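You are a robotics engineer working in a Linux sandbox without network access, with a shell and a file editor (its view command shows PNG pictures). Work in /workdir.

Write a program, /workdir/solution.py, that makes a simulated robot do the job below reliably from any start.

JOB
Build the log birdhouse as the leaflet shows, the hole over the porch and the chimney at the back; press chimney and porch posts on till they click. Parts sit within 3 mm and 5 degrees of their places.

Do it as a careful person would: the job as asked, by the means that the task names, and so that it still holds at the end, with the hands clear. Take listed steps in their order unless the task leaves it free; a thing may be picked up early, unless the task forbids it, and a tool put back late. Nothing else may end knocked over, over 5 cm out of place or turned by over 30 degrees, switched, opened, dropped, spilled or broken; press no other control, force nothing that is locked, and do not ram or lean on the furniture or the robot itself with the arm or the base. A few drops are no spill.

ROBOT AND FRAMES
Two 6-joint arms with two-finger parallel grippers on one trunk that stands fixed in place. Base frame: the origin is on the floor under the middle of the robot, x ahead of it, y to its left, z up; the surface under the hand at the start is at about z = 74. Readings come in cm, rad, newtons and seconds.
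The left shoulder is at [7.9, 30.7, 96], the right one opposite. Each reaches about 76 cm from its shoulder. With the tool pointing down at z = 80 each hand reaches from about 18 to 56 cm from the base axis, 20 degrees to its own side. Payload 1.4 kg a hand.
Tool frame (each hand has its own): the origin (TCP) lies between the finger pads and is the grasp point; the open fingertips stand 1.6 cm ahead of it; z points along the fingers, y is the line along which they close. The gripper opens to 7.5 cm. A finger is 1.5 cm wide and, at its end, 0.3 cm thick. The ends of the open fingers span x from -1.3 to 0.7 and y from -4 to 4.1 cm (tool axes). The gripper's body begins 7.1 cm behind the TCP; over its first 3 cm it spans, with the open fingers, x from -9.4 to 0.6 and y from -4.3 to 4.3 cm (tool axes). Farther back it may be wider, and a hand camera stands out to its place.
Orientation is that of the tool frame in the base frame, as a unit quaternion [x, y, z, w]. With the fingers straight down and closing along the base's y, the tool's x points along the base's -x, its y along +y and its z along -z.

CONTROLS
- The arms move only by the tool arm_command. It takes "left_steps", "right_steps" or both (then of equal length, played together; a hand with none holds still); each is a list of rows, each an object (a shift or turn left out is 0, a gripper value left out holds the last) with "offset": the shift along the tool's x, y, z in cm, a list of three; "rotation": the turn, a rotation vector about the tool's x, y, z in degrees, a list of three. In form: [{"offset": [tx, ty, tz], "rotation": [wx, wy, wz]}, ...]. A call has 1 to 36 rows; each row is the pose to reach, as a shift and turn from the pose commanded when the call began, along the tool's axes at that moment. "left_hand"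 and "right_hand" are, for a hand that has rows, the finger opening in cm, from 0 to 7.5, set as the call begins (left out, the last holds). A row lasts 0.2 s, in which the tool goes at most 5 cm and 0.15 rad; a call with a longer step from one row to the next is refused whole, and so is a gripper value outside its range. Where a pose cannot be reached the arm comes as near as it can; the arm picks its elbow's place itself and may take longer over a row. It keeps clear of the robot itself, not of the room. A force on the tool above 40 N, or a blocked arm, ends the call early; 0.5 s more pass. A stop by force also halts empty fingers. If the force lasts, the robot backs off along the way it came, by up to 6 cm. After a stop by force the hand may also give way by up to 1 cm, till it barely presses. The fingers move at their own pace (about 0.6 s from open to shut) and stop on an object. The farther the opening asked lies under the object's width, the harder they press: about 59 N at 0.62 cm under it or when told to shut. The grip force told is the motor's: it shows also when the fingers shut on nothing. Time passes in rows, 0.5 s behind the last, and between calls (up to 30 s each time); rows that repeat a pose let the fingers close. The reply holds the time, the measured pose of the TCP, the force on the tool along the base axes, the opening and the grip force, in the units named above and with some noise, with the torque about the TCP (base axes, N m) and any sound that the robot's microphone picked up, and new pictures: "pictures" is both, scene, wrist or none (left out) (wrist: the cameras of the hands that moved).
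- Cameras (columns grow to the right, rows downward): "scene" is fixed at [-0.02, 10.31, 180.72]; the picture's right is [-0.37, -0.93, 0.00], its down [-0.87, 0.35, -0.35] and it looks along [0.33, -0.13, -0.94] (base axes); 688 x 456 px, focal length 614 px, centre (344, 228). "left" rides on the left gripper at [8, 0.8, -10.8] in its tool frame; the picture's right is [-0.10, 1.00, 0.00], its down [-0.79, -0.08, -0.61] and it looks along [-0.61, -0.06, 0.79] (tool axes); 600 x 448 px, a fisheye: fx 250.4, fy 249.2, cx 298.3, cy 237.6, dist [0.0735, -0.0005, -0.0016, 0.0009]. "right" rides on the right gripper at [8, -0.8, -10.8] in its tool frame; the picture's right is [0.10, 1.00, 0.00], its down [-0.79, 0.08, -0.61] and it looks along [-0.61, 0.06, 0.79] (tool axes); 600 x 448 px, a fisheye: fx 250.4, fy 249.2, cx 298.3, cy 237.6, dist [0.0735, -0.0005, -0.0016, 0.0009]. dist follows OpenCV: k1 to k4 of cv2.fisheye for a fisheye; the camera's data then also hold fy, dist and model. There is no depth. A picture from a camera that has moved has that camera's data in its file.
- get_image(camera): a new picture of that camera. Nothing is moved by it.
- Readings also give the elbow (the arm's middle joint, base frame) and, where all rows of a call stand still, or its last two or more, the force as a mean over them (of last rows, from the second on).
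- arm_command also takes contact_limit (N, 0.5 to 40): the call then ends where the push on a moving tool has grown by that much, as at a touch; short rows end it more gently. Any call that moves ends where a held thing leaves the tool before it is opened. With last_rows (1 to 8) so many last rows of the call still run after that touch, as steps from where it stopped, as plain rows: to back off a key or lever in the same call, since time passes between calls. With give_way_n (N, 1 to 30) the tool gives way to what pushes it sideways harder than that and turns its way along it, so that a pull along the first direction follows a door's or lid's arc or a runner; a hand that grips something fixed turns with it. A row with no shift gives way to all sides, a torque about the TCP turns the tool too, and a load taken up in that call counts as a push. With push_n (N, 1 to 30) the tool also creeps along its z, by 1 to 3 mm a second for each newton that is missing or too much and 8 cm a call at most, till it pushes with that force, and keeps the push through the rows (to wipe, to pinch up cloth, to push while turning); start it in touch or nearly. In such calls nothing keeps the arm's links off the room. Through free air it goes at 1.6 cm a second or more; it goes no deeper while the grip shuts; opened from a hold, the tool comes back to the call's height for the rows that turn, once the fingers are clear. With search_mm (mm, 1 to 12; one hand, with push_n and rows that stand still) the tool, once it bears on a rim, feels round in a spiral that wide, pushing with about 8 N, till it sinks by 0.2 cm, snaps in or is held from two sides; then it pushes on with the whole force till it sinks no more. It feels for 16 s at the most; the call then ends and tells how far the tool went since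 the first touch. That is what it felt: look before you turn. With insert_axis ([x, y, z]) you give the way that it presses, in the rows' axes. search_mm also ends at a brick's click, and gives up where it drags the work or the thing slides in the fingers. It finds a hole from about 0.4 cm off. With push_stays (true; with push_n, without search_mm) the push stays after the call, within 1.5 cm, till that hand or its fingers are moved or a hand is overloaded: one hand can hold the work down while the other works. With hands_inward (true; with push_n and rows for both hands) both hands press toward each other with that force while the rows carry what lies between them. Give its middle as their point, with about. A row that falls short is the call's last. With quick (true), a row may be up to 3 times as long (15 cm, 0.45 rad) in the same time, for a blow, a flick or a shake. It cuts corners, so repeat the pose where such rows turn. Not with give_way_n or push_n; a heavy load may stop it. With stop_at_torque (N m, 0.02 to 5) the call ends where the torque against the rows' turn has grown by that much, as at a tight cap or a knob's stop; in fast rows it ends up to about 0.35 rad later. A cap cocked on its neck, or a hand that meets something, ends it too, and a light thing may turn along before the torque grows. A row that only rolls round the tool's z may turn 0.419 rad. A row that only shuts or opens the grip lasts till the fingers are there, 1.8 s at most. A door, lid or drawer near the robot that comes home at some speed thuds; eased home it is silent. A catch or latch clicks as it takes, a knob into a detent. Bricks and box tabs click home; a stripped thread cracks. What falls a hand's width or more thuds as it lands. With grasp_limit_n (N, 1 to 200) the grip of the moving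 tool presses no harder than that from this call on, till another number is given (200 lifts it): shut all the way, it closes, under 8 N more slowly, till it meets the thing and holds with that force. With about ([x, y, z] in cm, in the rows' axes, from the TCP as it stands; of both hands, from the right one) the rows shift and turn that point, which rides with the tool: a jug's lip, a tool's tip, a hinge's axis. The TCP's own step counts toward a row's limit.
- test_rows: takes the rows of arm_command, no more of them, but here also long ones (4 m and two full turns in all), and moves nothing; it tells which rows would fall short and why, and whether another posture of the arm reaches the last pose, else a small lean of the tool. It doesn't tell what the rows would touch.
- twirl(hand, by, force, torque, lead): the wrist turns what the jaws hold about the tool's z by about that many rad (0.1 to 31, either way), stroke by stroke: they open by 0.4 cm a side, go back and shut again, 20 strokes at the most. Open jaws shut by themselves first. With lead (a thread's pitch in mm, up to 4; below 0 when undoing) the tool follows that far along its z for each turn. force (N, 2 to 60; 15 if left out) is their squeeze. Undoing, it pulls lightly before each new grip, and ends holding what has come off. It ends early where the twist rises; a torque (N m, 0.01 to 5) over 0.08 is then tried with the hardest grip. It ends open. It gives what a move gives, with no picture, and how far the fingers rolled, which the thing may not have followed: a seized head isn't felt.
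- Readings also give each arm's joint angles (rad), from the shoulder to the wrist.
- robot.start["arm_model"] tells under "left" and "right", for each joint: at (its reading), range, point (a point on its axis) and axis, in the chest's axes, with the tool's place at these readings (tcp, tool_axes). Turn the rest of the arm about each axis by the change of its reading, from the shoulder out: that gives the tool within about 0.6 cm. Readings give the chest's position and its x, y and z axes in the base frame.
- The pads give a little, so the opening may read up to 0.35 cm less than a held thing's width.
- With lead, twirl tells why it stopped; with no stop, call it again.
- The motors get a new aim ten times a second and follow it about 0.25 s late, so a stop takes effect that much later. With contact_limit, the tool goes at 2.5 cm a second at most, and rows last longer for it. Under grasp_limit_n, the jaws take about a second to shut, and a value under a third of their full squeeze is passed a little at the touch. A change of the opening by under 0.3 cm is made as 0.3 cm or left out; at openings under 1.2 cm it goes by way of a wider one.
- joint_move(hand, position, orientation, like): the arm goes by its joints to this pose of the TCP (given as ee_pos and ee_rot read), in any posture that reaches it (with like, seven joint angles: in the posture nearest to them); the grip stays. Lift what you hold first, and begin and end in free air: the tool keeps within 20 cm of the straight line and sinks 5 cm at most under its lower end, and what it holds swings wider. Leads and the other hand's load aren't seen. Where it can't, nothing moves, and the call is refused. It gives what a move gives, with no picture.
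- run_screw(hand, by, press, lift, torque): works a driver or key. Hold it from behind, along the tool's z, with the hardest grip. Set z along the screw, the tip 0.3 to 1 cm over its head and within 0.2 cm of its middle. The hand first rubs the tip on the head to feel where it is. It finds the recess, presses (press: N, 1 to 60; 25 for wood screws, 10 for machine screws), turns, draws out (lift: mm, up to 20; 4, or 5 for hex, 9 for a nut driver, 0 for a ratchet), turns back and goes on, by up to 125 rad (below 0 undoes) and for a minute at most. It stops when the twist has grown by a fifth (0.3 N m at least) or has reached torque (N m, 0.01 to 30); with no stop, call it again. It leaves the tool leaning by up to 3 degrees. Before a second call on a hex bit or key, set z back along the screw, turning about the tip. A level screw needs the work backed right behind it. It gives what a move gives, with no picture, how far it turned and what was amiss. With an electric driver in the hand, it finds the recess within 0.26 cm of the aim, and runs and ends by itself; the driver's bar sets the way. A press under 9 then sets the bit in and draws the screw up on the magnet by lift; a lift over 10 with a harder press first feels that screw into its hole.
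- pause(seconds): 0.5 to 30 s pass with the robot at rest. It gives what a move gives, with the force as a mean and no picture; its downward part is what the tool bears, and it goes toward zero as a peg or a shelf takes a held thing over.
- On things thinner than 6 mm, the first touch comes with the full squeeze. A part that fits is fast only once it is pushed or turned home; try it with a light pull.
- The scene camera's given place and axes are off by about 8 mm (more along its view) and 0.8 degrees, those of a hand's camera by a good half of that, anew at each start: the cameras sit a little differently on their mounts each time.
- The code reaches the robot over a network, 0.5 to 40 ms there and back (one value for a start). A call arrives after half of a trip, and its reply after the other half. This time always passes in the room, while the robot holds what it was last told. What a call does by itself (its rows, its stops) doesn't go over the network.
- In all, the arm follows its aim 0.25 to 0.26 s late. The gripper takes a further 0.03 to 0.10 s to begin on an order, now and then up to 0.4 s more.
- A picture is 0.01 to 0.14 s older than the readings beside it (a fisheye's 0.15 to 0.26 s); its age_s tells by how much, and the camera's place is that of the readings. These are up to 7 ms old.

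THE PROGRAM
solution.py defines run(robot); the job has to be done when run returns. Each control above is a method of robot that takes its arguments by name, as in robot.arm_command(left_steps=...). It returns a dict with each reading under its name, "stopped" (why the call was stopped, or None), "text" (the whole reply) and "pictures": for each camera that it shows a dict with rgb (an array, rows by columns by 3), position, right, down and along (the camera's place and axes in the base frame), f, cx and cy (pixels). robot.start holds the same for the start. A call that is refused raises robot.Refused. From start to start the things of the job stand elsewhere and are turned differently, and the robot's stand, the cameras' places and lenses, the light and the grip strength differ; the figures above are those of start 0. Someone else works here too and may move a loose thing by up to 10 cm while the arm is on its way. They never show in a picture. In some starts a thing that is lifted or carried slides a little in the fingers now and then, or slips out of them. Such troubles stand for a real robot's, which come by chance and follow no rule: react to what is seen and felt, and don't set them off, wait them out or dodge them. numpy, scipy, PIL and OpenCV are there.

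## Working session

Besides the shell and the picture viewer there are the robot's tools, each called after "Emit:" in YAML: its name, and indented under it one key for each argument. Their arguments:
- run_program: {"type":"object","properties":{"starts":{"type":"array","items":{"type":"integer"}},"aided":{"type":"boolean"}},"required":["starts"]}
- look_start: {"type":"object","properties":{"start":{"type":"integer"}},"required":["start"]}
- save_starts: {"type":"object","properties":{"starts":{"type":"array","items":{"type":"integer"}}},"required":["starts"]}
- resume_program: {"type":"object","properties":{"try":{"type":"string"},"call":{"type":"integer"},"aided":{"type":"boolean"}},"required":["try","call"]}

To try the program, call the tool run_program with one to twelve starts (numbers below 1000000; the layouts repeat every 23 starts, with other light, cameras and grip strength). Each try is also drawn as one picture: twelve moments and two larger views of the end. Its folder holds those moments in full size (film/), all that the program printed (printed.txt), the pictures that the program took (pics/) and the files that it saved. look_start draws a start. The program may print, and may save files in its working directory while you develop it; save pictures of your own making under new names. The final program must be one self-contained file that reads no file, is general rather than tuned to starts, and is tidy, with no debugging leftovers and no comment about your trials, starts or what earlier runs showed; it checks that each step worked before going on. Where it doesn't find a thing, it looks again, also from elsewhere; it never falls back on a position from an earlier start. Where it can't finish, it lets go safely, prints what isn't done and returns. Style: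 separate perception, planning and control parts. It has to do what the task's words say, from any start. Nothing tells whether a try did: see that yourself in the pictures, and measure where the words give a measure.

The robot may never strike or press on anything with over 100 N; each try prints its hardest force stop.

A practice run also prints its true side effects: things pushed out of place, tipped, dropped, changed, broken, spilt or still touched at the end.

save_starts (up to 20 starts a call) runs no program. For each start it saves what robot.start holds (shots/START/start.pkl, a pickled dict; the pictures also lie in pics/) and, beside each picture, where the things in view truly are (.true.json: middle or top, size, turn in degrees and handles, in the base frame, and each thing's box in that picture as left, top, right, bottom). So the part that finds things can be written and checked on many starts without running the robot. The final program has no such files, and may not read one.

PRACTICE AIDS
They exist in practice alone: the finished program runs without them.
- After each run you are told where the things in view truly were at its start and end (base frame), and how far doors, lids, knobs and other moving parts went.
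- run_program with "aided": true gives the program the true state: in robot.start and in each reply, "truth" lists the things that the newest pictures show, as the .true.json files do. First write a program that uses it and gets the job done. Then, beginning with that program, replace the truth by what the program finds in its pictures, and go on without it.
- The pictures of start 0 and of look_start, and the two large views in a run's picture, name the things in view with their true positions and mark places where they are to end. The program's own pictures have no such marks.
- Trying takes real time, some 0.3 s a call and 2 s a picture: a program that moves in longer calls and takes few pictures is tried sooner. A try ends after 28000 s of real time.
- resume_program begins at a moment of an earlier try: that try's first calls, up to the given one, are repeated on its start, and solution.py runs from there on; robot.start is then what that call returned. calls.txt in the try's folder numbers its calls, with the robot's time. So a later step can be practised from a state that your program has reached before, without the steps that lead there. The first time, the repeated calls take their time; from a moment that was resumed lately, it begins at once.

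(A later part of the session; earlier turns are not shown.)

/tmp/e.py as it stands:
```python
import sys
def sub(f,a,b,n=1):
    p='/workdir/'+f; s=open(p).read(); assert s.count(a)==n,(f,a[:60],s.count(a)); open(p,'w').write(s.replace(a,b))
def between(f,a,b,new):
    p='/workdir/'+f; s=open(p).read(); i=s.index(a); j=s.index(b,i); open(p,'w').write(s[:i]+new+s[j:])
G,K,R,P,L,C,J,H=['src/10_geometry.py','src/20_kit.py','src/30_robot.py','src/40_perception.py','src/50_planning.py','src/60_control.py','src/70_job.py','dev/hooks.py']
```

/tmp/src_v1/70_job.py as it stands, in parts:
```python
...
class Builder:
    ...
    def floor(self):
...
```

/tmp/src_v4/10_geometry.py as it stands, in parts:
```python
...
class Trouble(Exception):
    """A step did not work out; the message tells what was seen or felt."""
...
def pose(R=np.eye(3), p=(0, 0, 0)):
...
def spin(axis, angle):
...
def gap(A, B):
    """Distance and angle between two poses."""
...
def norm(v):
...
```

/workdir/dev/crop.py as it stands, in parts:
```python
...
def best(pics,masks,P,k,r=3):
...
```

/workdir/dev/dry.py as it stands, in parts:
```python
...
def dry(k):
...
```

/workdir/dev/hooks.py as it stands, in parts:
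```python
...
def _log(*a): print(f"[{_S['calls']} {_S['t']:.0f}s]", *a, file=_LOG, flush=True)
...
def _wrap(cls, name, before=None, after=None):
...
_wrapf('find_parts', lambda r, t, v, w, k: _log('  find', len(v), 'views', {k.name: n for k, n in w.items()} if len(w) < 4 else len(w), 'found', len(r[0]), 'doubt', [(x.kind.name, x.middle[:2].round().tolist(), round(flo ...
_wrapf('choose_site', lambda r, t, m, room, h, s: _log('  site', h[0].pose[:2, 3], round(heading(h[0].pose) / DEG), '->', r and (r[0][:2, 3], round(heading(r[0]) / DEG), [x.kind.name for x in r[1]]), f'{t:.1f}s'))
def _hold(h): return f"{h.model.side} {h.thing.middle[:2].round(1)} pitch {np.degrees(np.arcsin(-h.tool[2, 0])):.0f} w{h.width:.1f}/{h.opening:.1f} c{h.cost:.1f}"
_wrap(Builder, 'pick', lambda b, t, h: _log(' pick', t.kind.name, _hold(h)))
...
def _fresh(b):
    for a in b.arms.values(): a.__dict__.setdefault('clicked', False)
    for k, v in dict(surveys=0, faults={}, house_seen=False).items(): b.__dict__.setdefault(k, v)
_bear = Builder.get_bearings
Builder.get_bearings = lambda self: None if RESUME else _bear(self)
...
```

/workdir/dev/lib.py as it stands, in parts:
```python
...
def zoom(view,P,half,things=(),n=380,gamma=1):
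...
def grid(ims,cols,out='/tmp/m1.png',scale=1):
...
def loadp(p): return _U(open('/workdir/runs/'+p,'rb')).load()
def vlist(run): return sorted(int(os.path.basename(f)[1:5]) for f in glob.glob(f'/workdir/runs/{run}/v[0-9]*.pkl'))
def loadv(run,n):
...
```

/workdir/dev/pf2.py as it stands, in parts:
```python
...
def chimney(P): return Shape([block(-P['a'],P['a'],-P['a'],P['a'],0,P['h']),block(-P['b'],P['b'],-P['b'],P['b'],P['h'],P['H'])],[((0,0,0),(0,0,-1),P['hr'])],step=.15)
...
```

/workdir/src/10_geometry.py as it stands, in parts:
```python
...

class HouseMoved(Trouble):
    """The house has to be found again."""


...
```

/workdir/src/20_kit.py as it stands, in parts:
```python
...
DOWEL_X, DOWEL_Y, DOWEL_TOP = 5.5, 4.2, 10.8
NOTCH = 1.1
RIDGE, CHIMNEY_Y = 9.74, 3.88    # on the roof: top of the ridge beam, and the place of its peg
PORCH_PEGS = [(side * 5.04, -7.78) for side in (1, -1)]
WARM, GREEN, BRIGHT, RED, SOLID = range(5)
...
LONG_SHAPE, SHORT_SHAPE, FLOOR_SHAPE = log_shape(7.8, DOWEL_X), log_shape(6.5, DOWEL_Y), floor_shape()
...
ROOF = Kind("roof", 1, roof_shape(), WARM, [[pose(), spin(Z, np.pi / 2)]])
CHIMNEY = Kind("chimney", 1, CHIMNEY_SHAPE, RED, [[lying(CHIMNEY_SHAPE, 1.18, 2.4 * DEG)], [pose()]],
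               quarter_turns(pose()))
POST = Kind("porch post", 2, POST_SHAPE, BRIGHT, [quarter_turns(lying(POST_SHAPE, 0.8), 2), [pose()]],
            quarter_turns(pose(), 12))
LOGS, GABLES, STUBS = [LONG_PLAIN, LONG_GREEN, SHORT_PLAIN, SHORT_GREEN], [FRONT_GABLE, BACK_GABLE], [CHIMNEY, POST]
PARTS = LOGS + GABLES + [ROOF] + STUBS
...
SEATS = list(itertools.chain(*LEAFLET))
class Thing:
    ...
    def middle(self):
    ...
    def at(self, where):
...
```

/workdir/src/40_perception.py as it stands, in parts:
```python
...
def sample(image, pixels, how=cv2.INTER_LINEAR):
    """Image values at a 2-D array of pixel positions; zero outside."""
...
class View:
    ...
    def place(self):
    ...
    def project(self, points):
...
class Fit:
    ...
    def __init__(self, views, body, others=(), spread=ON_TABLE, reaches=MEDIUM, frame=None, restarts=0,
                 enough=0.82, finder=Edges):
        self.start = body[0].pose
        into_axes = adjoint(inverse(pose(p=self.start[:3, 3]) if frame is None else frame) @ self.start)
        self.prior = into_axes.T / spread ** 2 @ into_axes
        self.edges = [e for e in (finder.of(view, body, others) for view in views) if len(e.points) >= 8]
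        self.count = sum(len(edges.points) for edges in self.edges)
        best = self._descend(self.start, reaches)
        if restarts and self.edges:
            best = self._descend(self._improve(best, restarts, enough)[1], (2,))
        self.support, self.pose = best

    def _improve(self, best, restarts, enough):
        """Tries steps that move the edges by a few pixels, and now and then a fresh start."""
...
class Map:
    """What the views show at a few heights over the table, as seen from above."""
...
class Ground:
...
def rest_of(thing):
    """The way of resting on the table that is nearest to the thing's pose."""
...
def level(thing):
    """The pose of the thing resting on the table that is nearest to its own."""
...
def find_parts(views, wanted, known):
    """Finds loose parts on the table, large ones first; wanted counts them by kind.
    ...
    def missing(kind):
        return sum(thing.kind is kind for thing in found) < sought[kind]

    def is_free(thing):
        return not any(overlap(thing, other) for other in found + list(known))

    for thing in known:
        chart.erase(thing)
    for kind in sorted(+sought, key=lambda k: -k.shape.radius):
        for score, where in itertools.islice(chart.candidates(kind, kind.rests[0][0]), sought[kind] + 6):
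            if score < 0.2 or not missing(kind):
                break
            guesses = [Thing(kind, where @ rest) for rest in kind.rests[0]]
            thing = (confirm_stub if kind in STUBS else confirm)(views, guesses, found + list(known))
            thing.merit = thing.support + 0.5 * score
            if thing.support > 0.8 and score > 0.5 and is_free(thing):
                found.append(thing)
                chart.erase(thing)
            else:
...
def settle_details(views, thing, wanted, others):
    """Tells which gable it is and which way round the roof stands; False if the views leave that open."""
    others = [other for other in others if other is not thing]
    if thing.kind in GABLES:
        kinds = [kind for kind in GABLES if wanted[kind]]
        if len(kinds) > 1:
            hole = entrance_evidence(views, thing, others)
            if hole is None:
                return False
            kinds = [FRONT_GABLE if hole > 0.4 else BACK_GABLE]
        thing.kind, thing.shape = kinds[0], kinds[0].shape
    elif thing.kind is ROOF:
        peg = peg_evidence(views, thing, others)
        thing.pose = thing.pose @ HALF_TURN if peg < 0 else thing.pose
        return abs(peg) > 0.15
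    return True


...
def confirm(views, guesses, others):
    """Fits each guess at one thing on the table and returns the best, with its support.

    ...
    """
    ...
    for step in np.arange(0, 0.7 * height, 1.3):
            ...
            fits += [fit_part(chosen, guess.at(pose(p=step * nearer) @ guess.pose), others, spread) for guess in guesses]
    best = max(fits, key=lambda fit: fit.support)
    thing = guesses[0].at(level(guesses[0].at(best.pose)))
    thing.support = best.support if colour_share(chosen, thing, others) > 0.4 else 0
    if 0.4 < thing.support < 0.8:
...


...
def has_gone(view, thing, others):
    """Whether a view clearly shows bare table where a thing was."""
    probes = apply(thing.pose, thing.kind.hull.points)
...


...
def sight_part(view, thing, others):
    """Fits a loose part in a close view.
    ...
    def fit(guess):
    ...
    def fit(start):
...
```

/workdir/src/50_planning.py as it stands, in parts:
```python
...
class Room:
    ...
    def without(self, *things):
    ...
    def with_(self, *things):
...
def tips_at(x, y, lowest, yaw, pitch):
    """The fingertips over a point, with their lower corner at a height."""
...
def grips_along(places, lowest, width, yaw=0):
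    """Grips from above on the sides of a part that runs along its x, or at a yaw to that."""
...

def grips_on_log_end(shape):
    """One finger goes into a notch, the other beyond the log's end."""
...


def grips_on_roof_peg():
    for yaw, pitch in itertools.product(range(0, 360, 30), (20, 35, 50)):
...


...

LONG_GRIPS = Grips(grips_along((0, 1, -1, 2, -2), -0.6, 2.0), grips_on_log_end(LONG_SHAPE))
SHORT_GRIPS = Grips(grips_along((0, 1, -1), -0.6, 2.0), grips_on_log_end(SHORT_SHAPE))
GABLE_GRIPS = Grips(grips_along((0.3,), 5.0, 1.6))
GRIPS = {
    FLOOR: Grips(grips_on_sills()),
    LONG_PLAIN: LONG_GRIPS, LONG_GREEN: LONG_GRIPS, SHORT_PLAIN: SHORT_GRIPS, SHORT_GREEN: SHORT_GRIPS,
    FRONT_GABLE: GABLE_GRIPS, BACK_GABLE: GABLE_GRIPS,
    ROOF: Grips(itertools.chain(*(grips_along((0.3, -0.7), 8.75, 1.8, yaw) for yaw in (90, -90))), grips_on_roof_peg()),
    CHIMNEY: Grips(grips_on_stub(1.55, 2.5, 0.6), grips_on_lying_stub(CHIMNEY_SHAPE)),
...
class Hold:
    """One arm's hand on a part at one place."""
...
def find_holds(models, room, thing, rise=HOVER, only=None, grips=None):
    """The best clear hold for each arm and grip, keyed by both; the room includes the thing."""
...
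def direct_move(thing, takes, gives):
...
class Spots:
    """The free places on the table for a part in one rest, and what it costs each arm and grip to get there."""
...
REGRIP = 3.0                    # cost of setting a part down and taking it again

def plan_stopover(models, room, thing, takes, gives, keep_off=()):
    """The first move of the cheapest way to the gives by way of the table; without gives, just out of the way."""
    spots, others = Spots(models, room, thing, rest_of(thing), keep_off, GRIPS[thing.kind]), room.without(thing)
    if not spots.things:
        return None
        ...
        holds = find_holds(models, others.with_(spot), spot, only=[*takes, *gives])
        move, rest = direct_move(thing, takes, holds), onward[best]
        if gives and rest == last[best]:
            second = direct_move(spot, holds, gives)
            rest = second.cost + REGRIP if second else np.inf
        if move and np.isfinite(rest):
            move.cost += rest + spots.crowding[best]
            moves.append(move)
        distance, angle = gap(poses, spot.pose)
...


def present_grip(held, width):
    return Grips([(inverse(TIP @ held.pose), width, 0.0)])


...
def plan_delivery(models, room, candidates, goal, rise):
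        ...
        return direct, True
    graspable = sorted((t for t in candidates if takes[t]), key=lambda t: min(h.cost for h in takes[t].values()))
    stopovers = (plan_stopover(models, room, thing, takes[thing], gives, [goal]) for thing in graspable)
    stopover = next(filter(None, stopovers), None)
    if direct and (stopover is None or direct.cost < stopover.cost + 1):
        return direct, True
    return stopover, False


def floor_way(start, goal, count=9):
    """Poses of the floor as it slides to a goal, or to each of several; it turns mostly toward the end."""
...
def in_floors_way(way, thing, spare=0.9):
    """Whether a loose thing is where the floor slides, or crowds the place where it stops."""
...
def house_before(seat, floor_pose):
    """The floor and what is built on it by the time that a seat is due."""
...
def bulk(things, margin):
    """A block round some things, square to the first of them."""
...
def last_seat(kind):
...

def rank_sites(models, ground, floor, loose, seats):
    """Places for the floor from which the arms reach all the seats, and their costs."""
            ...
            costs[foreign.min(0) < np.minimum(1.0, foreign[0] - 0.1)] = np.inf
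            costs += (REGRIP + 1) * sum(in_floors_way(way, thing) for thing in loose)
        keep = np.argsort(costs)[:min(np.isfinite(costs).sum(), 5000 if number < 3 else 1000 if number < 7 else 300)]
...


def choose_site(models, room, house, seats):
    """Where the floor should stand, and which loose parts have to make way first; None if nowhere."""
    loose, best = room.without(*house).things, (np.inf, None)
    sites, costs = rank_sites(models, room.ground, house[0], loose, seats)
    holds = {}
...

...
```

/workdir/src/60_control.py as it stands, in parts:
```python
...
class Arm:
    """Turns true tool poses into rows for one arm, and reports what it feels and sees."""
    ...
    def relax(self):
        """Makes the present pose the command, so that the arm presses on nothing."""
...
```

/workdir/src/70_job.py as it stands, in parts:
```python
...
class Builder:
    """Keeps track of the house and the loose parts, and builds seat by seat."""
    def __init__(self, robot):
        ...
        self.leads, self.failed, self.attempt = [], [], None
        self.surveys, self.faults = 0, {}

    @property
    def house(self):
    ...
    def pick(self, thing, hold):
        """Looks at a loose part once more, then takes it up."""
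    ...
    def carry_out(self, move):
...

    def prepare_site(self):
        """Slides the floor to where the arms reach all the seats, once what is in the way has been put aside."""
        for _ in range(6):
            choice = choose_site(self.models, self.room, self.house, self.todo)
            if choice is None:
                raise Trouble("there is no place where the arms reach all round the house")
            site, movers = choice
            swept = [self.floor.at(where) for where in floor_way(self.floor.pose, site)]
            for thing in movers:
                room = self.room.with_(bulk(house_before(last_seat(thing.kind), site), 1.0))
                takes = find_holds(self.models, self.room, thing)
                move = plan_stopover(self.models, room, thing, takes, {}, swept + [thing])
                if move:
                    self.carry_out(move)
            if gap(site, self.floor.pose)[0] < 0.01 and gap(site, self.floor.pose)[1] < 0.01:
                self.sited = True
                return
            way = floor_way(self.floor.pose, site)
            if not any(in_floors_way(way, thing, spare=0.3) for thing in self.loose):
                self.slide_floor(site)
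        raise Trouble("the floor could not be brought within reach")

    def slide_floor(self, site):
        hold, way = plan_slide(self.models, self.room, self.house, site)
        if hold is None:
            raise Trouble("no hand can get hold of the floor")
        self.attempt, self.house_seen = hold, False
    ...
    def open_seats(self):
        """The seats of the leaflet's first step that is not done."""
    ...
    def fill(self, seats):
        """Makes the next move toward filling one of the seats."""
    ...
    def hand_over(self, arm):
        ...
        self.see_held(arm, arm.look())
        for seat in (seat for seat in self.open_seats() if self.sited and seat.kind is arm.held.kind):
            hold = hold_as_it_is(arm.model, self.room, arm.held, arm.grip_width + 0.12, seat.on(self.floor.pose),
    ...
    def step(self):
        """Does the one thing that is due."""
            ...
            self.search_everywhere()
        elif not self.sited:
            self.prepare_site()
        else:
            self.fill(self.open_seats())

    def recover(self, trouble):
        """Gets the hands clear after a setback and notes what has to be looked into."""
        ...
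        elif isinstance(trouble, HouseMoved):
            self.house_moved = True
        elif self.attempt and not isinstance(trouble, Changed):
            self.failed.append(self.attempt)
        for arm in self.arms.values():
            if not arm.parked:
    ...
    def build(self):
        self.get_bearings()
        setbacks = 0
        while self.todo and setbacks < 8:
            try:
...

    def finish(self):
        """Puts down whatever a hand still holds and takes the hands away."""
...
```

View /tmp/m1.png

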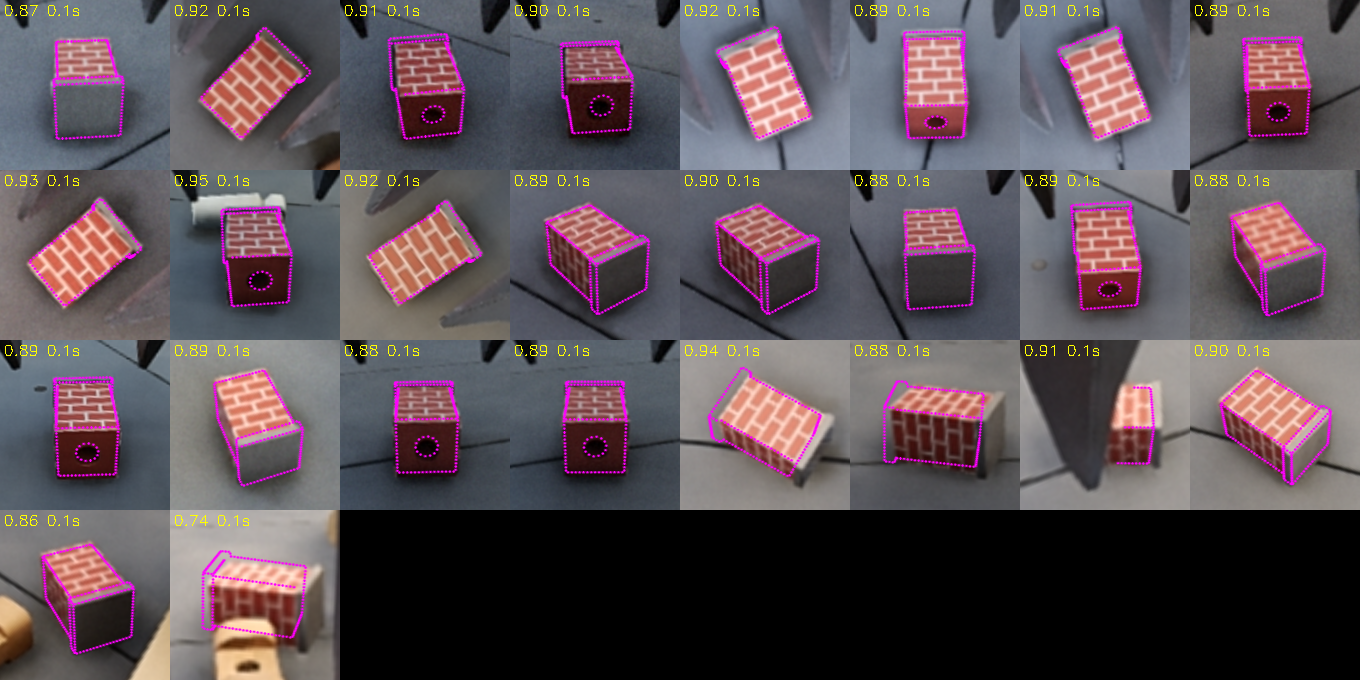

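```bash
cd /workdir && grep -h "w1\.2" runs/02*/log.txt | cut -c1-120 | head -5; cat > /tmp/p.py <<'E'
from e import *
sub(P,"""        self.support, self.pose = best

    def _centred""","""        self.support = best[0]
        self.pose = min(best[1] @ CHIMNEY.symmetries, key=lambda where: gap(where, chimney.pose)[1])

    def _centred""")
sub(P,"""    best = max(fits, key=lambda fit: fit.support)
    thing = guesses[0].at(level(guesses[0].at(best.pose)))
""","""    best = max(fits, key=lambda fit: fit.support + 0.05 * fit.pose[Z, Z])
    thing = guesses[0].at(level(guesses[0].at(best.pose)))
""")
sub(P,'''    """Whether a view clearly shows bare table where a thing was."""''','''    """Whether a view clearly shows bare table where a thing was, or not the edges of a tall one."""''')
sub(P,"""        return False
    return sample(view.colours, view.project(shown)[None])[0, :, SOLID].mean() < 0.3
""","""        return False
    if thing.kind in GABLES + [ROOF] and norm(thing.middle - view.eye) < 28 and sight_part(view, thing, others).support < 0.35:
        return True
    return sample(view.colours, view.project(shown)[None])[0, :, SOLID].mean() < 0.3
""")
between(L,'def grips_on_log_end(','def grips_on_roof_peg(','''def makeshift_grips_on_log(shape):
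    """By the end, with one finger in the notch, which also serves to roll it; and across a log that lies on its side."""
    for end, pitch in itertools.product((1, -1), (-38, 10, 25, 35, 45, 52)):
        yield tips_at(end * (shape.high[X] - 0.6), 0.15 * np.sign(pitch), 0.58, 90, pitch), LOG_END, 0.5
    for tool, width, cost in grips_along((0, 1.5, -1.5), -0.6, 2.0):
        yield spin(X, np.pi / 2) @ tool, width, cost


''')
sub(L,"grips_on_log_end(LONG_SHAPE)","makeshift_grips_on_log(LONG_SHAPE)")
sub(L,"grips_on_log_end(SHORT_SHAPE)","makeshift_grips_on_log(SHORT_SHAPE)")
sub(K,"NOTCH = 1.1\n","NOTCH, LOG_END = 1.1, 1.2       # half the length of a log's notch, and the length of the end beyond it\n")
sub(L,'''def plan_stopover(models, room, thing, takes, gives, keep_off=()):
    """The first move of the cheapest way to the gives by way of the table; without gives, just out of the way."""
    spots, others = Spots(models, room, thing, rest_of(thing), keep_off, GRIPS[thing.kind]), room.without(thing)
''','''def plan_stopover(models, room, thing, takes, gives, keep_off=(), rest=None):
    """The first move of the cheapest way to the gives by way of the table; without gives, just out of the way."""
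    rest = rest_of(thing) if rest is None else rest
    spots, others = Spots(models, room, thing, rest, keep_off, GRIPS[thing.kind]), room.without(thing)
''')
sub(L,"""        move, rest = direct_move(thing, takes, holds), onward[best]
        if gives and rest == last[best]:
            second = direct_move(spot, holds, gives)
            rest = second.cost + REGRIP if second else np.inf
        if move and np.isfinite(rest):
            move.cost += rest + spots.crowding[best]
""","""        move, later = direct_move(thing, takes, holds), onward[best]
        if gives and later == last[best]:
            second = direct_move(spot, holds, gives)
            later = second.cost + REGRIP if second else np.inf
        if move and np.isfinite(later):
            move.cost += later + spots.crowding[best]
""")
sub(L,'''def present_grip(held, width):''','''def on_its_side(thing):
    return thing.kind in LOGS and abs(thing.pose[Z, Z]) < 0.7


def plan_righting(models, room, log, takes, keep_off):
    """A move that rolls a log from its side onto its notches, or takes it to where there is room for that."""
    grips, upright = GRIPS[log.kind], log.kind.rests[0][0]
    by_end = itertools.product(models, np.flatnonzero(grips.widths == LOG_END))
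    rolling = {key: Hold(key[0], log, None, LOG_END, None, 0.0) for key in by_end}
    return (plan_stopover(models, room, log, takes, {}, keep_off, upright)
            or plan_stopover(models, room, log, takes, rolling, [*keep_off, log]))


def present_grip(held, width):''')
sub(L,"""    graspable = sorted((t for t in candidates if takes[t]), key=lambda t: min(h.cost for h in takes[t].values()))
    stopovers = (plan_stopover(models, room, thing, takes[thing], gives, [goal]) for thing in graspable)
    stopover = next(filter(None, stopovers), None)
    if direct and (stopover is None or direct.cost < stopover.cost + 1):
""","""    graspable = sorted((t for t in candidates if takes[t]),
                       key=lambda t: (on_its_side(t), min(hold.cost for hold in takes[t].values())))
    stopovers = (plan_righting(models, room, thing, takes[thing], [goal]) if on_its_side(thing) else
                 plan_stopover(models, room, thing, takes[thing], gives, [goal]) for thing in graspable)
    stopover = next(filter(None, stopovers), None)
    if direct and (stopover is None or direct.cost < stopover.cost + 1):
""")
between(J,'    def prepare_site(self):','    def slide_floor(','''    def prepare_site(self):
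        """Slides the floor to where the arms reach all the seats, once what is in the way has been put aside."""
        choice = choose_site(self.models, self.room, self.house, self.todo, self.stuck)
        if choice is None:
            raise Trouble("there is no place where the arms reach all round the house")
        site, movers = choice
        way = floor_way(self.floor.pose, site)
        for thing in (thing for thing in movers if thing not in self.stuck):
            room = self.room.with_(bulk(house_before(last_seat(thing.kind), site), 1.0))
            takes = find_holds(self.models, self.room, thing)
            move = plan_stopover(self.models, room, thing, takes, {}, [self.floor.at(where) for where in way] + [thing])
            if move is None:
                return self.stuck.append(thing)
            self.carry_out(move)
        if max(gap(site, self.floor.pose)) < 0.01:
            self.sited = True
        elif any(in_floors_way(way, thing, spare=0.3) for thing in self.loose):
            raise Trouble("the floor's way can't be cleared yet")
        else:
            self.slide_floor(site)

''')
sub(J,"        self.surveys, self.faults = 0, {}\n","        self.surveys, self.faults, self.stuck, self.postponed = 0, {}, [], False\n")
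sub(J,"""        elif not self.sited:
            self.prepare_site()
        else:
            self.fill(self.open_seats())
""","""        elif not self.sited and not self.postponed:
            self.postponed = len(self.stuck) > 2 or len(self.failed) > 2
            self.prepare_site()
        else:
            self.postponed = False
            self.fill(self.open_seats())
""")
sub(L,'def choose_site(models, room, house, seats):','def choose_site(models, room, house, seats, stuck):')
sub(L,"rank_sites(models, room.ground, house[0], loose, seats)","rank_sites(models, room.ground, house[0], loose, seats, stuck)")
sub(L,"def rank_sites(models, ground, floor, loose, seats):","def rank_sites(models, ground, floor, loose, seats, stuck):")
sub(L,"costs += (REGRIP + 1) * sum(in_floors_way(way, thing) for thing in loose)","costs += sum((REGRIP + 1 + 20 * (thing in stuck)) * in_floors_way(way, thing) for thing in loose)")
sub(H,"lambda r, t, m, room, h, s: _log('  site'","lambda r, t, m, room, h, s, *a: _log('  site'")
sub(H,"dict(surveys=0, faults={}, house_seen=False)","dict(surveys=0, faults={}, house_seen=False, stuck=[], postponed=False)")
E
python3 /tmp/p.py; cat dev/dry.py
```

```text
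[513 810s]  pick long plain log left [54.4 -0.3] pitch 35 w1.2/2.9 c0.9
[523 830s]  set_down left [38.  4.] pitch 35 w1.2/2.9 c0.6
[105 154s]  pick long plain log right [66.1 -7.4] pitch 35 w1.2/2.9 c1.1
[113 171s]  set_down right [ 32.  -13.5] pitch 35 w1.2/2.9 c0.8
from cal import *
def dry(k):
    d,models,views,things=loadcal(RUNS[k]); M=list(models.values()); t0=time.process_time()
    floor=things[0]; loose=things[1:]; g=Ground(views,things); log=[]
    site,movers=choose_site(M,Room(things,g),[floor],SEATS); t1=time.process_time()
    if site is None: print(k,'NO SITE'); return topview(things,text=str(k))
    way=floor_way(floor.pose,site); orig=[t.at(t.pose) for t in things]
    for t in movers:
        room=Room([floor]+loose,g); mv=plan_stopover(M,room.with_(*house_before(last_seat(t.kind),site)),t,find_holds(M,room,t),{},[floor.at(w) for w in way])
        if mv is None: log.append('CLEAR-FAIL'); loose.remove(t); continue
        t.pose=mv.give.thing.pose; log.append('clr')
    t2=time.process_time()
    for n in range(4):
        if gap(floor.pose,site)[0]<.5 and gap(floor.pose,site)[1]<.03: break
        h,w=plan_slide(M,Room([floor]+loose,g),[floor],site)
        if h is None: log.append('SLIDE-FAIL'); break
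        log.append('slide%s%d'%(h.model.side[0],len(w))); floor.pose=w[-1]
    floor.pose=site; im=topview(orig,extra=[floor]+[t for t,o in zip(loose,orig[1:]) if gap(t.pose,o.pose)[0]>1],text=str(k)); built=[]
    for seat in SEATS:
        goal=seat.on(floor.pose); s=''
        for n in range(4):
            c=[t for t in loose if t.kind is seat.kind]
            if not c: s='-'; break
            mv,final=plan_delivery(M,Room([floor]+built+loose,g),c,goal,seat.entry+2)
            if mv is None: s+='FAIL'; loose.remove(c[0]); break
            s+=mv.take.model.side[0]
            if final: s+='%.0f'%mv.cost; loose.remove(mv.thing); break
            mv.thing.pose=mv.give.thing.pose
        else: s+='LOOP'
        built.append(goal); log.append(s)
    print(k,site[:2,3],round(yaw_of(site)),np.diff([t0,t1,t2,time.process_time()]).round(),' '.join(log),flush=True); return im
if __name__=='__main__':
    for k in sys.argv[1:]: cv2.imwrite(f'/tmp/dry{k}.png',dry(int(k)))
```

```bash
cd /workdir && cat > /tmp/p.py <<'E'
from e import *
sub(G,'''class HouseMoved(Trouble):''','''class NotYet(Trouble):
    """The floor can't be moved as things lie now; building may go on meanwhile."""


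class HouseMoved(Trouble):''')
sub(J,'raise Trouble("there is no place where','raise NotYet("there is no place where')
sub(J,'raise Trouble("the floor\'s way can\'t be cleared yet")','raise NotYet("the floor\'s way can\'t be cleared")')
sub(J,'raise Trouble("no hand can get hold of the floor")','raise NotYet("no hand can get hold of the floor")')
sub(J,"""            self.postponed = len(self.stuck) > 2 or len(self.failed) > 2
            self.prepare_site()
        else:
            self.postponed = False
""","""            self.prepare_site()
        else:
            self.stuck, self.postponed = [], False
""")
sub(J,"""            self.house_moved = True
        elif self.attempt""","""            self.house_moved = True
        elif isinstance(trouble, NotYet):
            self.postponed = True
        elif self.attempt""")
between(J,"        setbacks = 0\n","    def finish(","""        while self.todo:
            self.advance()

    def advance(self):
        \"\"\"Takes steps till one more part is in place.\"\"\"
        left, setbacks = len(self.todo), 0
        for _ in range(40):
            try:
                self.step()
            except Trouble as trouble:
                setbacks += 1
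                if setbacks > 10:
                    raise
                print(f"Setback: {trouble}.")
                with contextlib.suppress(Trouble):
                    self.recover(trouble)
            if len(self.todo) < left:
                return
        raise Trouble("the work gets no further")

""")
sub(J,"if self.sited and seat.kind is arm.held.kind):","if seat.kind is arm.held.kind and (self.sited or self.built)):")
sub('dev/dry.py',"[floor],SEATS)","[floor],SEATS,[])")
E
python3 /tmp/p.py; cat > /tmp/t.py <<'E'
from lib import *
b=loadp('024_start13/'+sorted(os.path.basename(f) for f in glob.glob(f'/workdir/runs/024_start13/ck*'))[1])[0]
site,movers=choose_site(b.models,b.room,b.house,b.todo,[])
t=movers[0]; takes=find_holds(b.models,b.room,t)
swept=[b.floor.at(w) for w in floor_way(b.floor.pose,site)]
room=b.room.with_(bulk(house_before(last_seat(t.kind),site),1.0)); t0=time.time()
mv=plan_stopover(b.models,room,t,takes,{},swept+[t]); print(mv and (mv.give.thing.middle,mv.cost),time.time()-t0)
run='024_start8'
b=loadp(run+'/ck1037.pkl')[0]
V={n:loadv(run,n)[0] for n in vlist(run) if 1037<n<=1138}
for k in (22,31):
    t0=time.time(); f,d=find_parts(list(V.values())[:k],Counter({CHIMNEY:1,POST:2}),b.house); print([(x.kind.name,x.middle.round(1).tolist(),round(float(x.support),2)) for x in f],[(x.kind.name,x.middle.round().tolist(),round(float(x.support),2)) for x in d[:5]],time.time()-t0)
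m=Map(list(V.values()),b.house); ims=[(m.layers[0][::-1,::-1,c]*255).astype(np.uint8) for c in (BRIGHT,RED)]
P=np.array([44.4,38.5,74.8]); z=[zoom(V[n],P,8,n=310)[:170,:,1] for n in (1127,1130)]
grid(ims+z,4)
run='024_start7'; b=loadp(run+'/ck0427.pkl')[0]; v=loadv(run,432)[0]
log=min(b.loose,key=lambda t:norm(t.middle-(57,15,75))); f=sight_part(v,log,b.room.without(log).things); print(f.support,f.pose[2,2]); log.pose=level(log.at(f.pose))
t0=time.time(); takes=find_holds(b.models,b.room,log); print(len(takes),[(k[0].side,int(k[1])) for k,h in takes.items() if h.width==LOG_END])
mv=plan_righting(b.models,b.room,log,takes,[]); print(mv.take.width,mv.give.thing.middle,mv.give.thing.pose[2,2],mv.cost,time.time()-t0)
E
./py /tmp/t.py
```

```text
(array([ 50., -26.,  75.]), np.float64(2.2063835248972805)) 0.27007484436035156
[('chimney', [55.6, 31.4, 75.2], 0.84), ('porch post', [28.5, 26.1, 74.8], 0.79)] [('porch post', [73.0, -62.0, 75.0], 0.42), ('porch post', [74.0, -19.0, 75.0], 0.42), ('porch post', [73.0, -55.0, 75.0], 0.39), ('porch post', [76.0, -21.0, 75.0], 0.4), ('porch post', [73.0, -12.0, 75.0], 0.42)] 7.45078706741333
[('chimney', [55.7, 31.4, 75.2], 0.93), ('porch post', [28.5, 26.6, 74.8], 0.76), ('porch post', [44.7, 38.1, 74.8], 0.84)] [] 6.533831834793091
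0.8457060008215854 0.0004541573671613073
24 []
2.0 [38. 12. 75.] 6.123233995736766e-17 9.918561469501011 0.7503705024719238
```

View /tmp/m1.png

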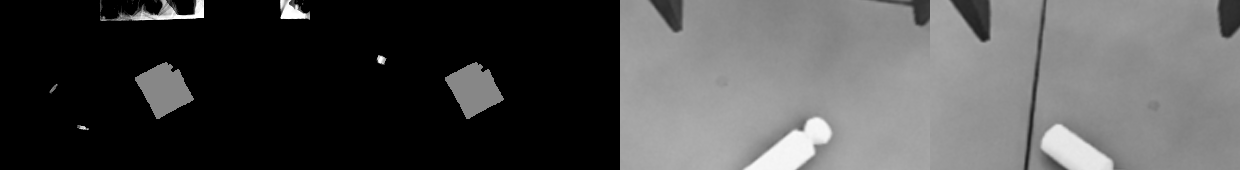

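```bash
cd /workdir && cat build; cat dev/exp.py | head -30; cat > /tmp/p.py <<'E'
from e import *
sub(P,"""sought[kind] + 6):
            if score < 0.2 or not missing(kind):""","""sought[kind] + 8):
            if score < (0.12 if kind in STUBS else 0.2) or not missing(kind):""")
sub(H,"_bear = Builder.get_bearings","""DROP, DROP_KINDS = 0.0, PARTS
_wrap(Builder, 'pick', after=lambda b, r, t, h: _S.update(fresh=True))
_play = Arm.play
def _dropping(arm, commands, opening=None):
    rng = _S.setdefault('rng', np.random.default_rng(int(abs(arm.robot.start['left_ee_pos'][0] * 100)) + _S['calls']))
    if arm.held and len(commands) > 10 and _S.pop('fresh', False) and arm.held.kind in DROP_KINDS and rng.random() < DROP:
        k = int(rng.integers(4, 8)); _play(arm, commands[:k - 1]); _play(arm, commands[k - 1:k + 1], arm.opening + 1.0); _play(arm, commands[k:k + 1] * 2, 0)
        arm.relax(); raise Trouble(f'PRACTICE DROP of {arm.held.kind.name} at {arm.tool[:3, 3]}')
    return _play(arm, commands, opening)
Arm.play = _dropping
_bear = Builder.get_bearings""")
sub(H,"""f"{h.model.side} {h.thing.middle[:2].round(1)} pitch""","""f"{h.model.side} {h.thing.middle[:2].round(1)} up {h.thing.pose[2, 2]:.1f} pitch""")
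E
python3 /tmp/p.py; cat > dev/exp.py <<'E'
def _exp(b):
    log = min(b.loose, key=lambda t: norm(t.middle - (57, 15, 75)))
    for n in range(5):
        try:
            takes = find_holds(b.models, b.room, log)
            if n == 0: b.pick(log, min(takes.values(), key=lambda h: h.cost))
            if not on_its_side(log): break
            b.carry_out(plan_righting(b.models, b.room, log, takes, [])); log = b.loose[-1]
        except Changed: pass
Builder.build = _exp
E
./build dev 024_start7/ck0427.pkl exp
```

```text
#!/bin/bash
cd /workdir
cat src/[0-9]*.py > solution.py
if [ "$1" = dev ]; then
  if [ -n "$2" ] && [ "$2" != - ]; then echo "RESUME='/workdir/runs/$2'" >> solution.py; else echo "RESUME=None" >> solution.py; fi
  cat dev/hooks.py >> solution.py
  [ -n "$3" ] && cat dev/$3.py >> solution.py
fi
./py -c "import ast;ast.parse(open('/workdir/solution.py').read())" && wc -l solution.py
# ---- experiment ----
def _step(self):
    arm = self.arms[self.models[1]]; r = arm.reply = _S['robot'].start
    _log(r['text'])
    def show(tag): _log(tag, arm.read[:3, 3], arm.reply['right_ft_force'], arm.reply['stopped'], arm.reply['t'], [l for l in arm.reply['text'].split('\n') if not l.startswith(('left', 'right_', 'chest', 'right joints', 't:'))])
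    show('start')
    target = raised(arm.read, 0.1)
    try:
        arm.reply = arm.robot.joint_move(hand='right', position=target[:3, 3].tolist(), orientation=Rotation.from_matrix(target[:3, :3]).as_quat().tolist(), like=r['right_joint angles'])
    except arm.robot.Refused as e: _log('refused', e)
    show('joint_move'); arm.commanded = target; _log(_tw(target, arm.read))
    for force in (24, 27, 30, 35):
        postures = arm.model.pressing(arm.model.solve(target)[0], target[:3, 3], force * eased(9))
        _log(force, arm.model.chain(postures)[0][-1][:3, 3], np.degrees(postures[-1]), np.degrees(arm.model.lowest), arm.robot.test_rows(**arm._rows(list(arm.model.chain(postures)[0])))['text'])
    arm.set_opening(3.3); show('open')
    arm.play([raised(target, h) for h in (1, 2, 3, 3)]); show('up'); _log(_tw(arm.commanded, arm.read))
    for _ in range(2):
        target = raised(arm.commanded, 0.5)
        arm.reply = arm.robot.joint_move(hand='right', position=target[:3, 3].tolist(), orientation=Rotation.from_matrix(target[:3, :3]).as_quat().tolist(), like=arm.reply['right_joint angles'])
        arm.commanded = target; show('jm'); _log(_tw(target, arm.read)); arm.stand_still(); _log(_tw(target, arm.read))
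    raise SystemExit
Builder.step = _step
2866 solution.py
```

Emit:
resume_program:
  try: "024_start7"
  call: 427
  aided: true

```text
start 7: the program ran to its end; ended at 781 s after 45 calls; force stops 0; side effects: none; picture: runs/025_start7/film.png
truly, at the start (base frame, cm): birdhouse floor middle [53.5, -5.8, 79.4], turned -95.0 degrees; long plain log middle [33.7, 0.6, 75.0], turned -89.0 degrees; long plain log middle [54.7, 8.4, 75.0], turned -12.0 degrees; short plain log middle [32.2, -12.1, 75.0], turned 1.0 degrees; short plain log middle [30.4, -19.5, 75.0], turned 10.0 degrees; long plain log middle [24.5, 9.0, 75.0], turned 85.0 degrees; long plain log middle [54.9, 15.2, 75.0], turned -3.0 degrees; short green log middle [34.3, -24.9, 75.0], turned -2.0 degrees; short green log middle [34.4, -42.3, 75.0], turned 21.0 degrees; long green log middle [32.7, 20.6, 75.0], turned 8.0 degrees; long green log middle [55.9, 25.7, 75.0], turned -8.0 degrees; short plain log middle [31.6, -30.9, 75.0], turned -6.0 degrees; short plain log middle [31.3, -36.0, 75.0], turned 2.0 degrees; long plain log middle [34.5, 25.5, 75.0], turned 0.0 degrees; long plain log middle [55.7, 20.0, 75.0], turned 6.0 degrees; gable with a hole middle [34.3, 30.9, 77.7], turned -15.0 degrees
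truly, at the end (base frame, cm): birdhouse floor middle [49.7, -2.4, 79.4], turned -49.0 degrees; long plain log middle [33.7, 0.6, 75.0], turned -89.0 degrees; long plain log middle [48.4, -3.7, 76.6], turned -49.0 degrees; short plain log middle [48.0, 3.2, 77.6], turned 41.0 degrees; short plain log middle [30.4, -19.5, 75.0], turned 10.0 degrees; long plain log middle [51.1, -43.6, 75.0], turned 0.0 degrees; long plain log middle [54.7, 1.8, 76.6], turned -49.0 degrees; short green log middle [34.3, -24.9, 75.0], turned -2.0 degrees; short green log middle [34.4, -42.3, 75.0], turned 21.0 degrees; long green log middle [32.7, 20.6, 75.0], turned 8.0 degrees; long green log middle [55.9, 25.7, 75.0], turned -8.0 degrees; short plain log middle [55.1, -5.0, 77.6], turned 41.0 degrees; short plain log middle [31.3, -36.0, 75.0], turned 2.0 degrees; long plain log middle [34.5, 25.5, 75.0], turned 0.0 degrees; long plain log middle [44.5, 13.8, 75.0], turned 68.0 degrees; gable with a hole middle [34.3, 30.9, 77.7], turned -15.0 degrees
Stopped: the left arm stopped: stopped in row 5 (left hand): the held thing left the tool; the commanded pose is now the measured one.
Not in place: 4 x long plain log, 2 x short green log, 2 x long green log, 2 x short plain log, 1 x plain gable, 1 x gable with a hole, 1 x roof, 1 x chimney, 2 x porch post
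todo 16 calls 472 cpu 4
```

```bash
cd /workdir; ls runs | tail -20; wc -l src/*.py dev/*.py; cat dev/exp.py; tail -80 runs/025_start7/log.txt | cut -c1-220
```

```text
020_start1
021_start1
022_start1
023_start1
023_start2
023_start3
023_start4
023_start5
023_start6
024_start0
024_start10
024_start11
024_start13
024_start15
024_start16
024_start5
024_start7
024_start8
024_start9
025_start7
   244 src/10_geometry.py
   173 src/20_kit.py
   189 src/30_robot.py
   864 src/40_perception.py
   571 src/50_planning.py
   155 src/60_control.py
   550 src/70_job.py
   104 dev/ba0.py
    42 dev/cal.py
    42 dev/closeup_solution.py
    17 dev/crop.py
    33 dev/dry.py
    33 dev/ex.py
    10 dev/exp.py
    51 dev/fingerfit.py
   109 dev/hooks.py
    28 dev/kfit.py
    38 dev/kfit2.py
    74 dev/kin.py
    54 dev/lib.py
    49 dev/mod0.py
    13 dev/mont.py
    38 dev/pf.py
    41 dev/pf2.py
    12 dev/survey_solution.py
   118 dev/vis0.py
  3652 total
def _exp(b):
    log = min(b.loose, key=lambda t: norm(t.middle - (57, 15, 75)))
    for n in range(5):
        try:
            takes = find_holds(b.models, b.room, log)
            if n == 0: b.pick(log, min(takes.values(), key=lambda h: h.cost))
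            if not on_its_side(log): break
            b.carry_out(plan_righting(b.models, b.room, log, takes, [])); log = b.loose[-1]
        except Changed: pass
Builder.build = _exp
[427 0s]  pick long plain log left [57.3 15.2] up 1.0 pitch 35 w2.0/3.7 c0.1
[431 725s]    cmd left 19 {'left_hand': 3.7} w 3.69 F [-0.2, 0.0, 0.5]  
[432 725s]    look left [54.47 14.92 79.56]
[432 725s]    part plain gable sup 0.80/123 [-0.52 -0.59  0.17  0.17  0.23  0.58] 0.0s
[432 725s]    part long plain log sup 0.77/149 [-0.17  0.01  0.12 89.36 10.68  0.01] 0.1s
[432 725s] TROUBLE Changed the long plain log lies otherwise than planned for
[432 725s]  pick long plain log left [57.2 15.2] up -0.0 pitch 25 w2.0/3.7 c0.2
[434 727s]    cmd left 5 {'left_hand': 3.7} w 3.69 F [1.4, -0.3, 0.8]  
[435 727s]    look left [56.57 15.12 79.61]
[435 727s]    part plain gable sup 0.64/112 [-0.69 -0.84  0.36 -0.19  0.15  0.16] 0.0s
[435 727s]    part long plain log sup 0.85/157 [ 0.07  0.22  0.13 -0.04  0.14  0.14] 0.1s
[436 729s]      glide miss [-0.07  0.06  0.19 -0.02 -0.29 -0.04] F [0.6, 0.1, 0.4]
[437 730s]      glide miss [ 0.02 -0.07 -0.05  0.2   0.3  -0.1 ] F [-1.7, 0.2, -0.2]
[438 732s]      glide miss [-0.02  0.01  0.03  0.2   0.19 -0.1 ] F [0.1, -0.4, 0.2]
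[439 733s]    cmd left 2 {'left_hand': 0.0} w 1.88 F [0.5, -0.6, -0.1]  
[440 734s]      glide miss [ 0.02 -0.   -0.26 -0.26  0.17 -0.09] F [-0.2, 0.6, -1.1]
[440 734s]  set_down left [38. 12.] up 0.0 pitch 25 w2.0/3.7 c0.1
[443 738s]    look left [37.46 12.47 79.44]
[443 738s]    held sup 0.88/94 [-0.22 -0.01 -0.04  0.28 -0.34 -0.25] 0.0s
[444 739s]      glide miss [-0.15  0.03  0.09  0.17  0.08 -0.1 ] F [0.3, 0.1, 0.2]
[445 741s]      glide miss [-0.02 -0.02 -0.    0.28  0.06 -0.07] F [-0.8, 0.2, 3.1]
[446 742s]    cmd left 2 {'left_hand': 3.7} w 3.69 F [1.2, -0.7, -0.1]  
[447 744s]      glide miss [ 0.08 -0.15 -0.16 -0.17  0.03 -0.19] F [0.2, -0.8, -1.0]
[448 744s]    look left [37.39 12.15 79.26]
[448 744s]    part long plain log sup 0.86/156 [-0.09  0.06  0.12  0.09  0.43 -0.15] 0.0s
[448 744s]  pick long plain log left [37.9 12.1] up 0.0 pitch -38 w1.2/2.9 c0.9
[450 750s]    cmd left 26 {'left_hand': 2.9} w 2.89 F [-0.5, 0.4, 0.4]  
[451 750s]    look left [30.51 13.08 79.54]
[451 750s]    part gable with a hole sup 0.92/196 [ 0.06 -0.24  0.18  0.4  -0.01  0.2 ] 0.0s
[451 750s]    part long plain log sup 0.92/154 [ 0.12 -0.06  0.04 -0.03  0.03  0.01] 0.0s
[452 752s]      glide miss [-0.13  0.04  0.11 -0.01 -0.02  0.09] F [-0.3, 1.0, 0.5]
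[453 753s]      glide miss [0.07 0.07 0.1  0.08 0.04 0.13] F [-0.3, -0.4, 0.7]
[454 755s]      glide miss [ 0.11  0.19  0.56  1.29 -0.63 -0.45] F [-0.5, -1.1, 4.3]
[455 756s]    cmd left 2 {'left_hand': 0.0} w 1.08 F [-0.7, -0.8, 3.2]  
[456 758s]      glide miss [ 0.13 -0.18 -0.36 -0.08 -0.02 -0.08] F [0.2, -0.4, -0.4]
[456 758s]  set_down left [44. 14.] up 1.0 pitch 52 w1.2/2.9 c0.7
[459 764s]    look left [40.22  7.76 80.61]
[460 766s]      glide miss [-0.06  0.15  0.06  0.1   0.15  0.16] F [-0.2, -0.4, 0.3]
[461 767s]    cmd left 5 {} w 0.0 F [-0.3, 0.2, 0.4] stopped in row 5 (left hand): the held thing left the tool; the commanded pose is now the measured one stopped in row 5 (left hand): the held thing left the tool; the 
[462 768s] TROUBLE Trouble the left arm stopped: stopped in row 5 (left hand): the held thing left the tool; the commanded pose is now the measured one
[462 768s]  set_down left [46. 14.] up 1.0 pitch 52 w1.2/2.9 c0.7
[465 770s]    look left [42.3   7.83 80.38]
[466 772s]      glide miss [0.01 0.04 0.01 0.03 0.09 0.27] F [-0.7, 0.5, 0.0]
[467 773s]      glide miss [ 0.12 -0.1   0.2  -0.29 -0.41 -0.1 ] F [0.1, -0.1, 2.2]
[468 774s]    cmd left 2 {'left_hand': 2.9000000000000004} w 2.91 F [0.3, -0.4, 0.1]  
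[469 776s]      glide miss [ 0.01 -0.01 -0.04 -0.19  0.   -0.09] F [0.4, -0.5, -0.2]
[470 776s]    look left [42.33  7.73 80.45]
[470 776s]    part long plain log sup 0.75/196 [-0.86  0.14 -0.13  0.28  0.07  1.18] 0.1s
[472 781s] END todo 16
```

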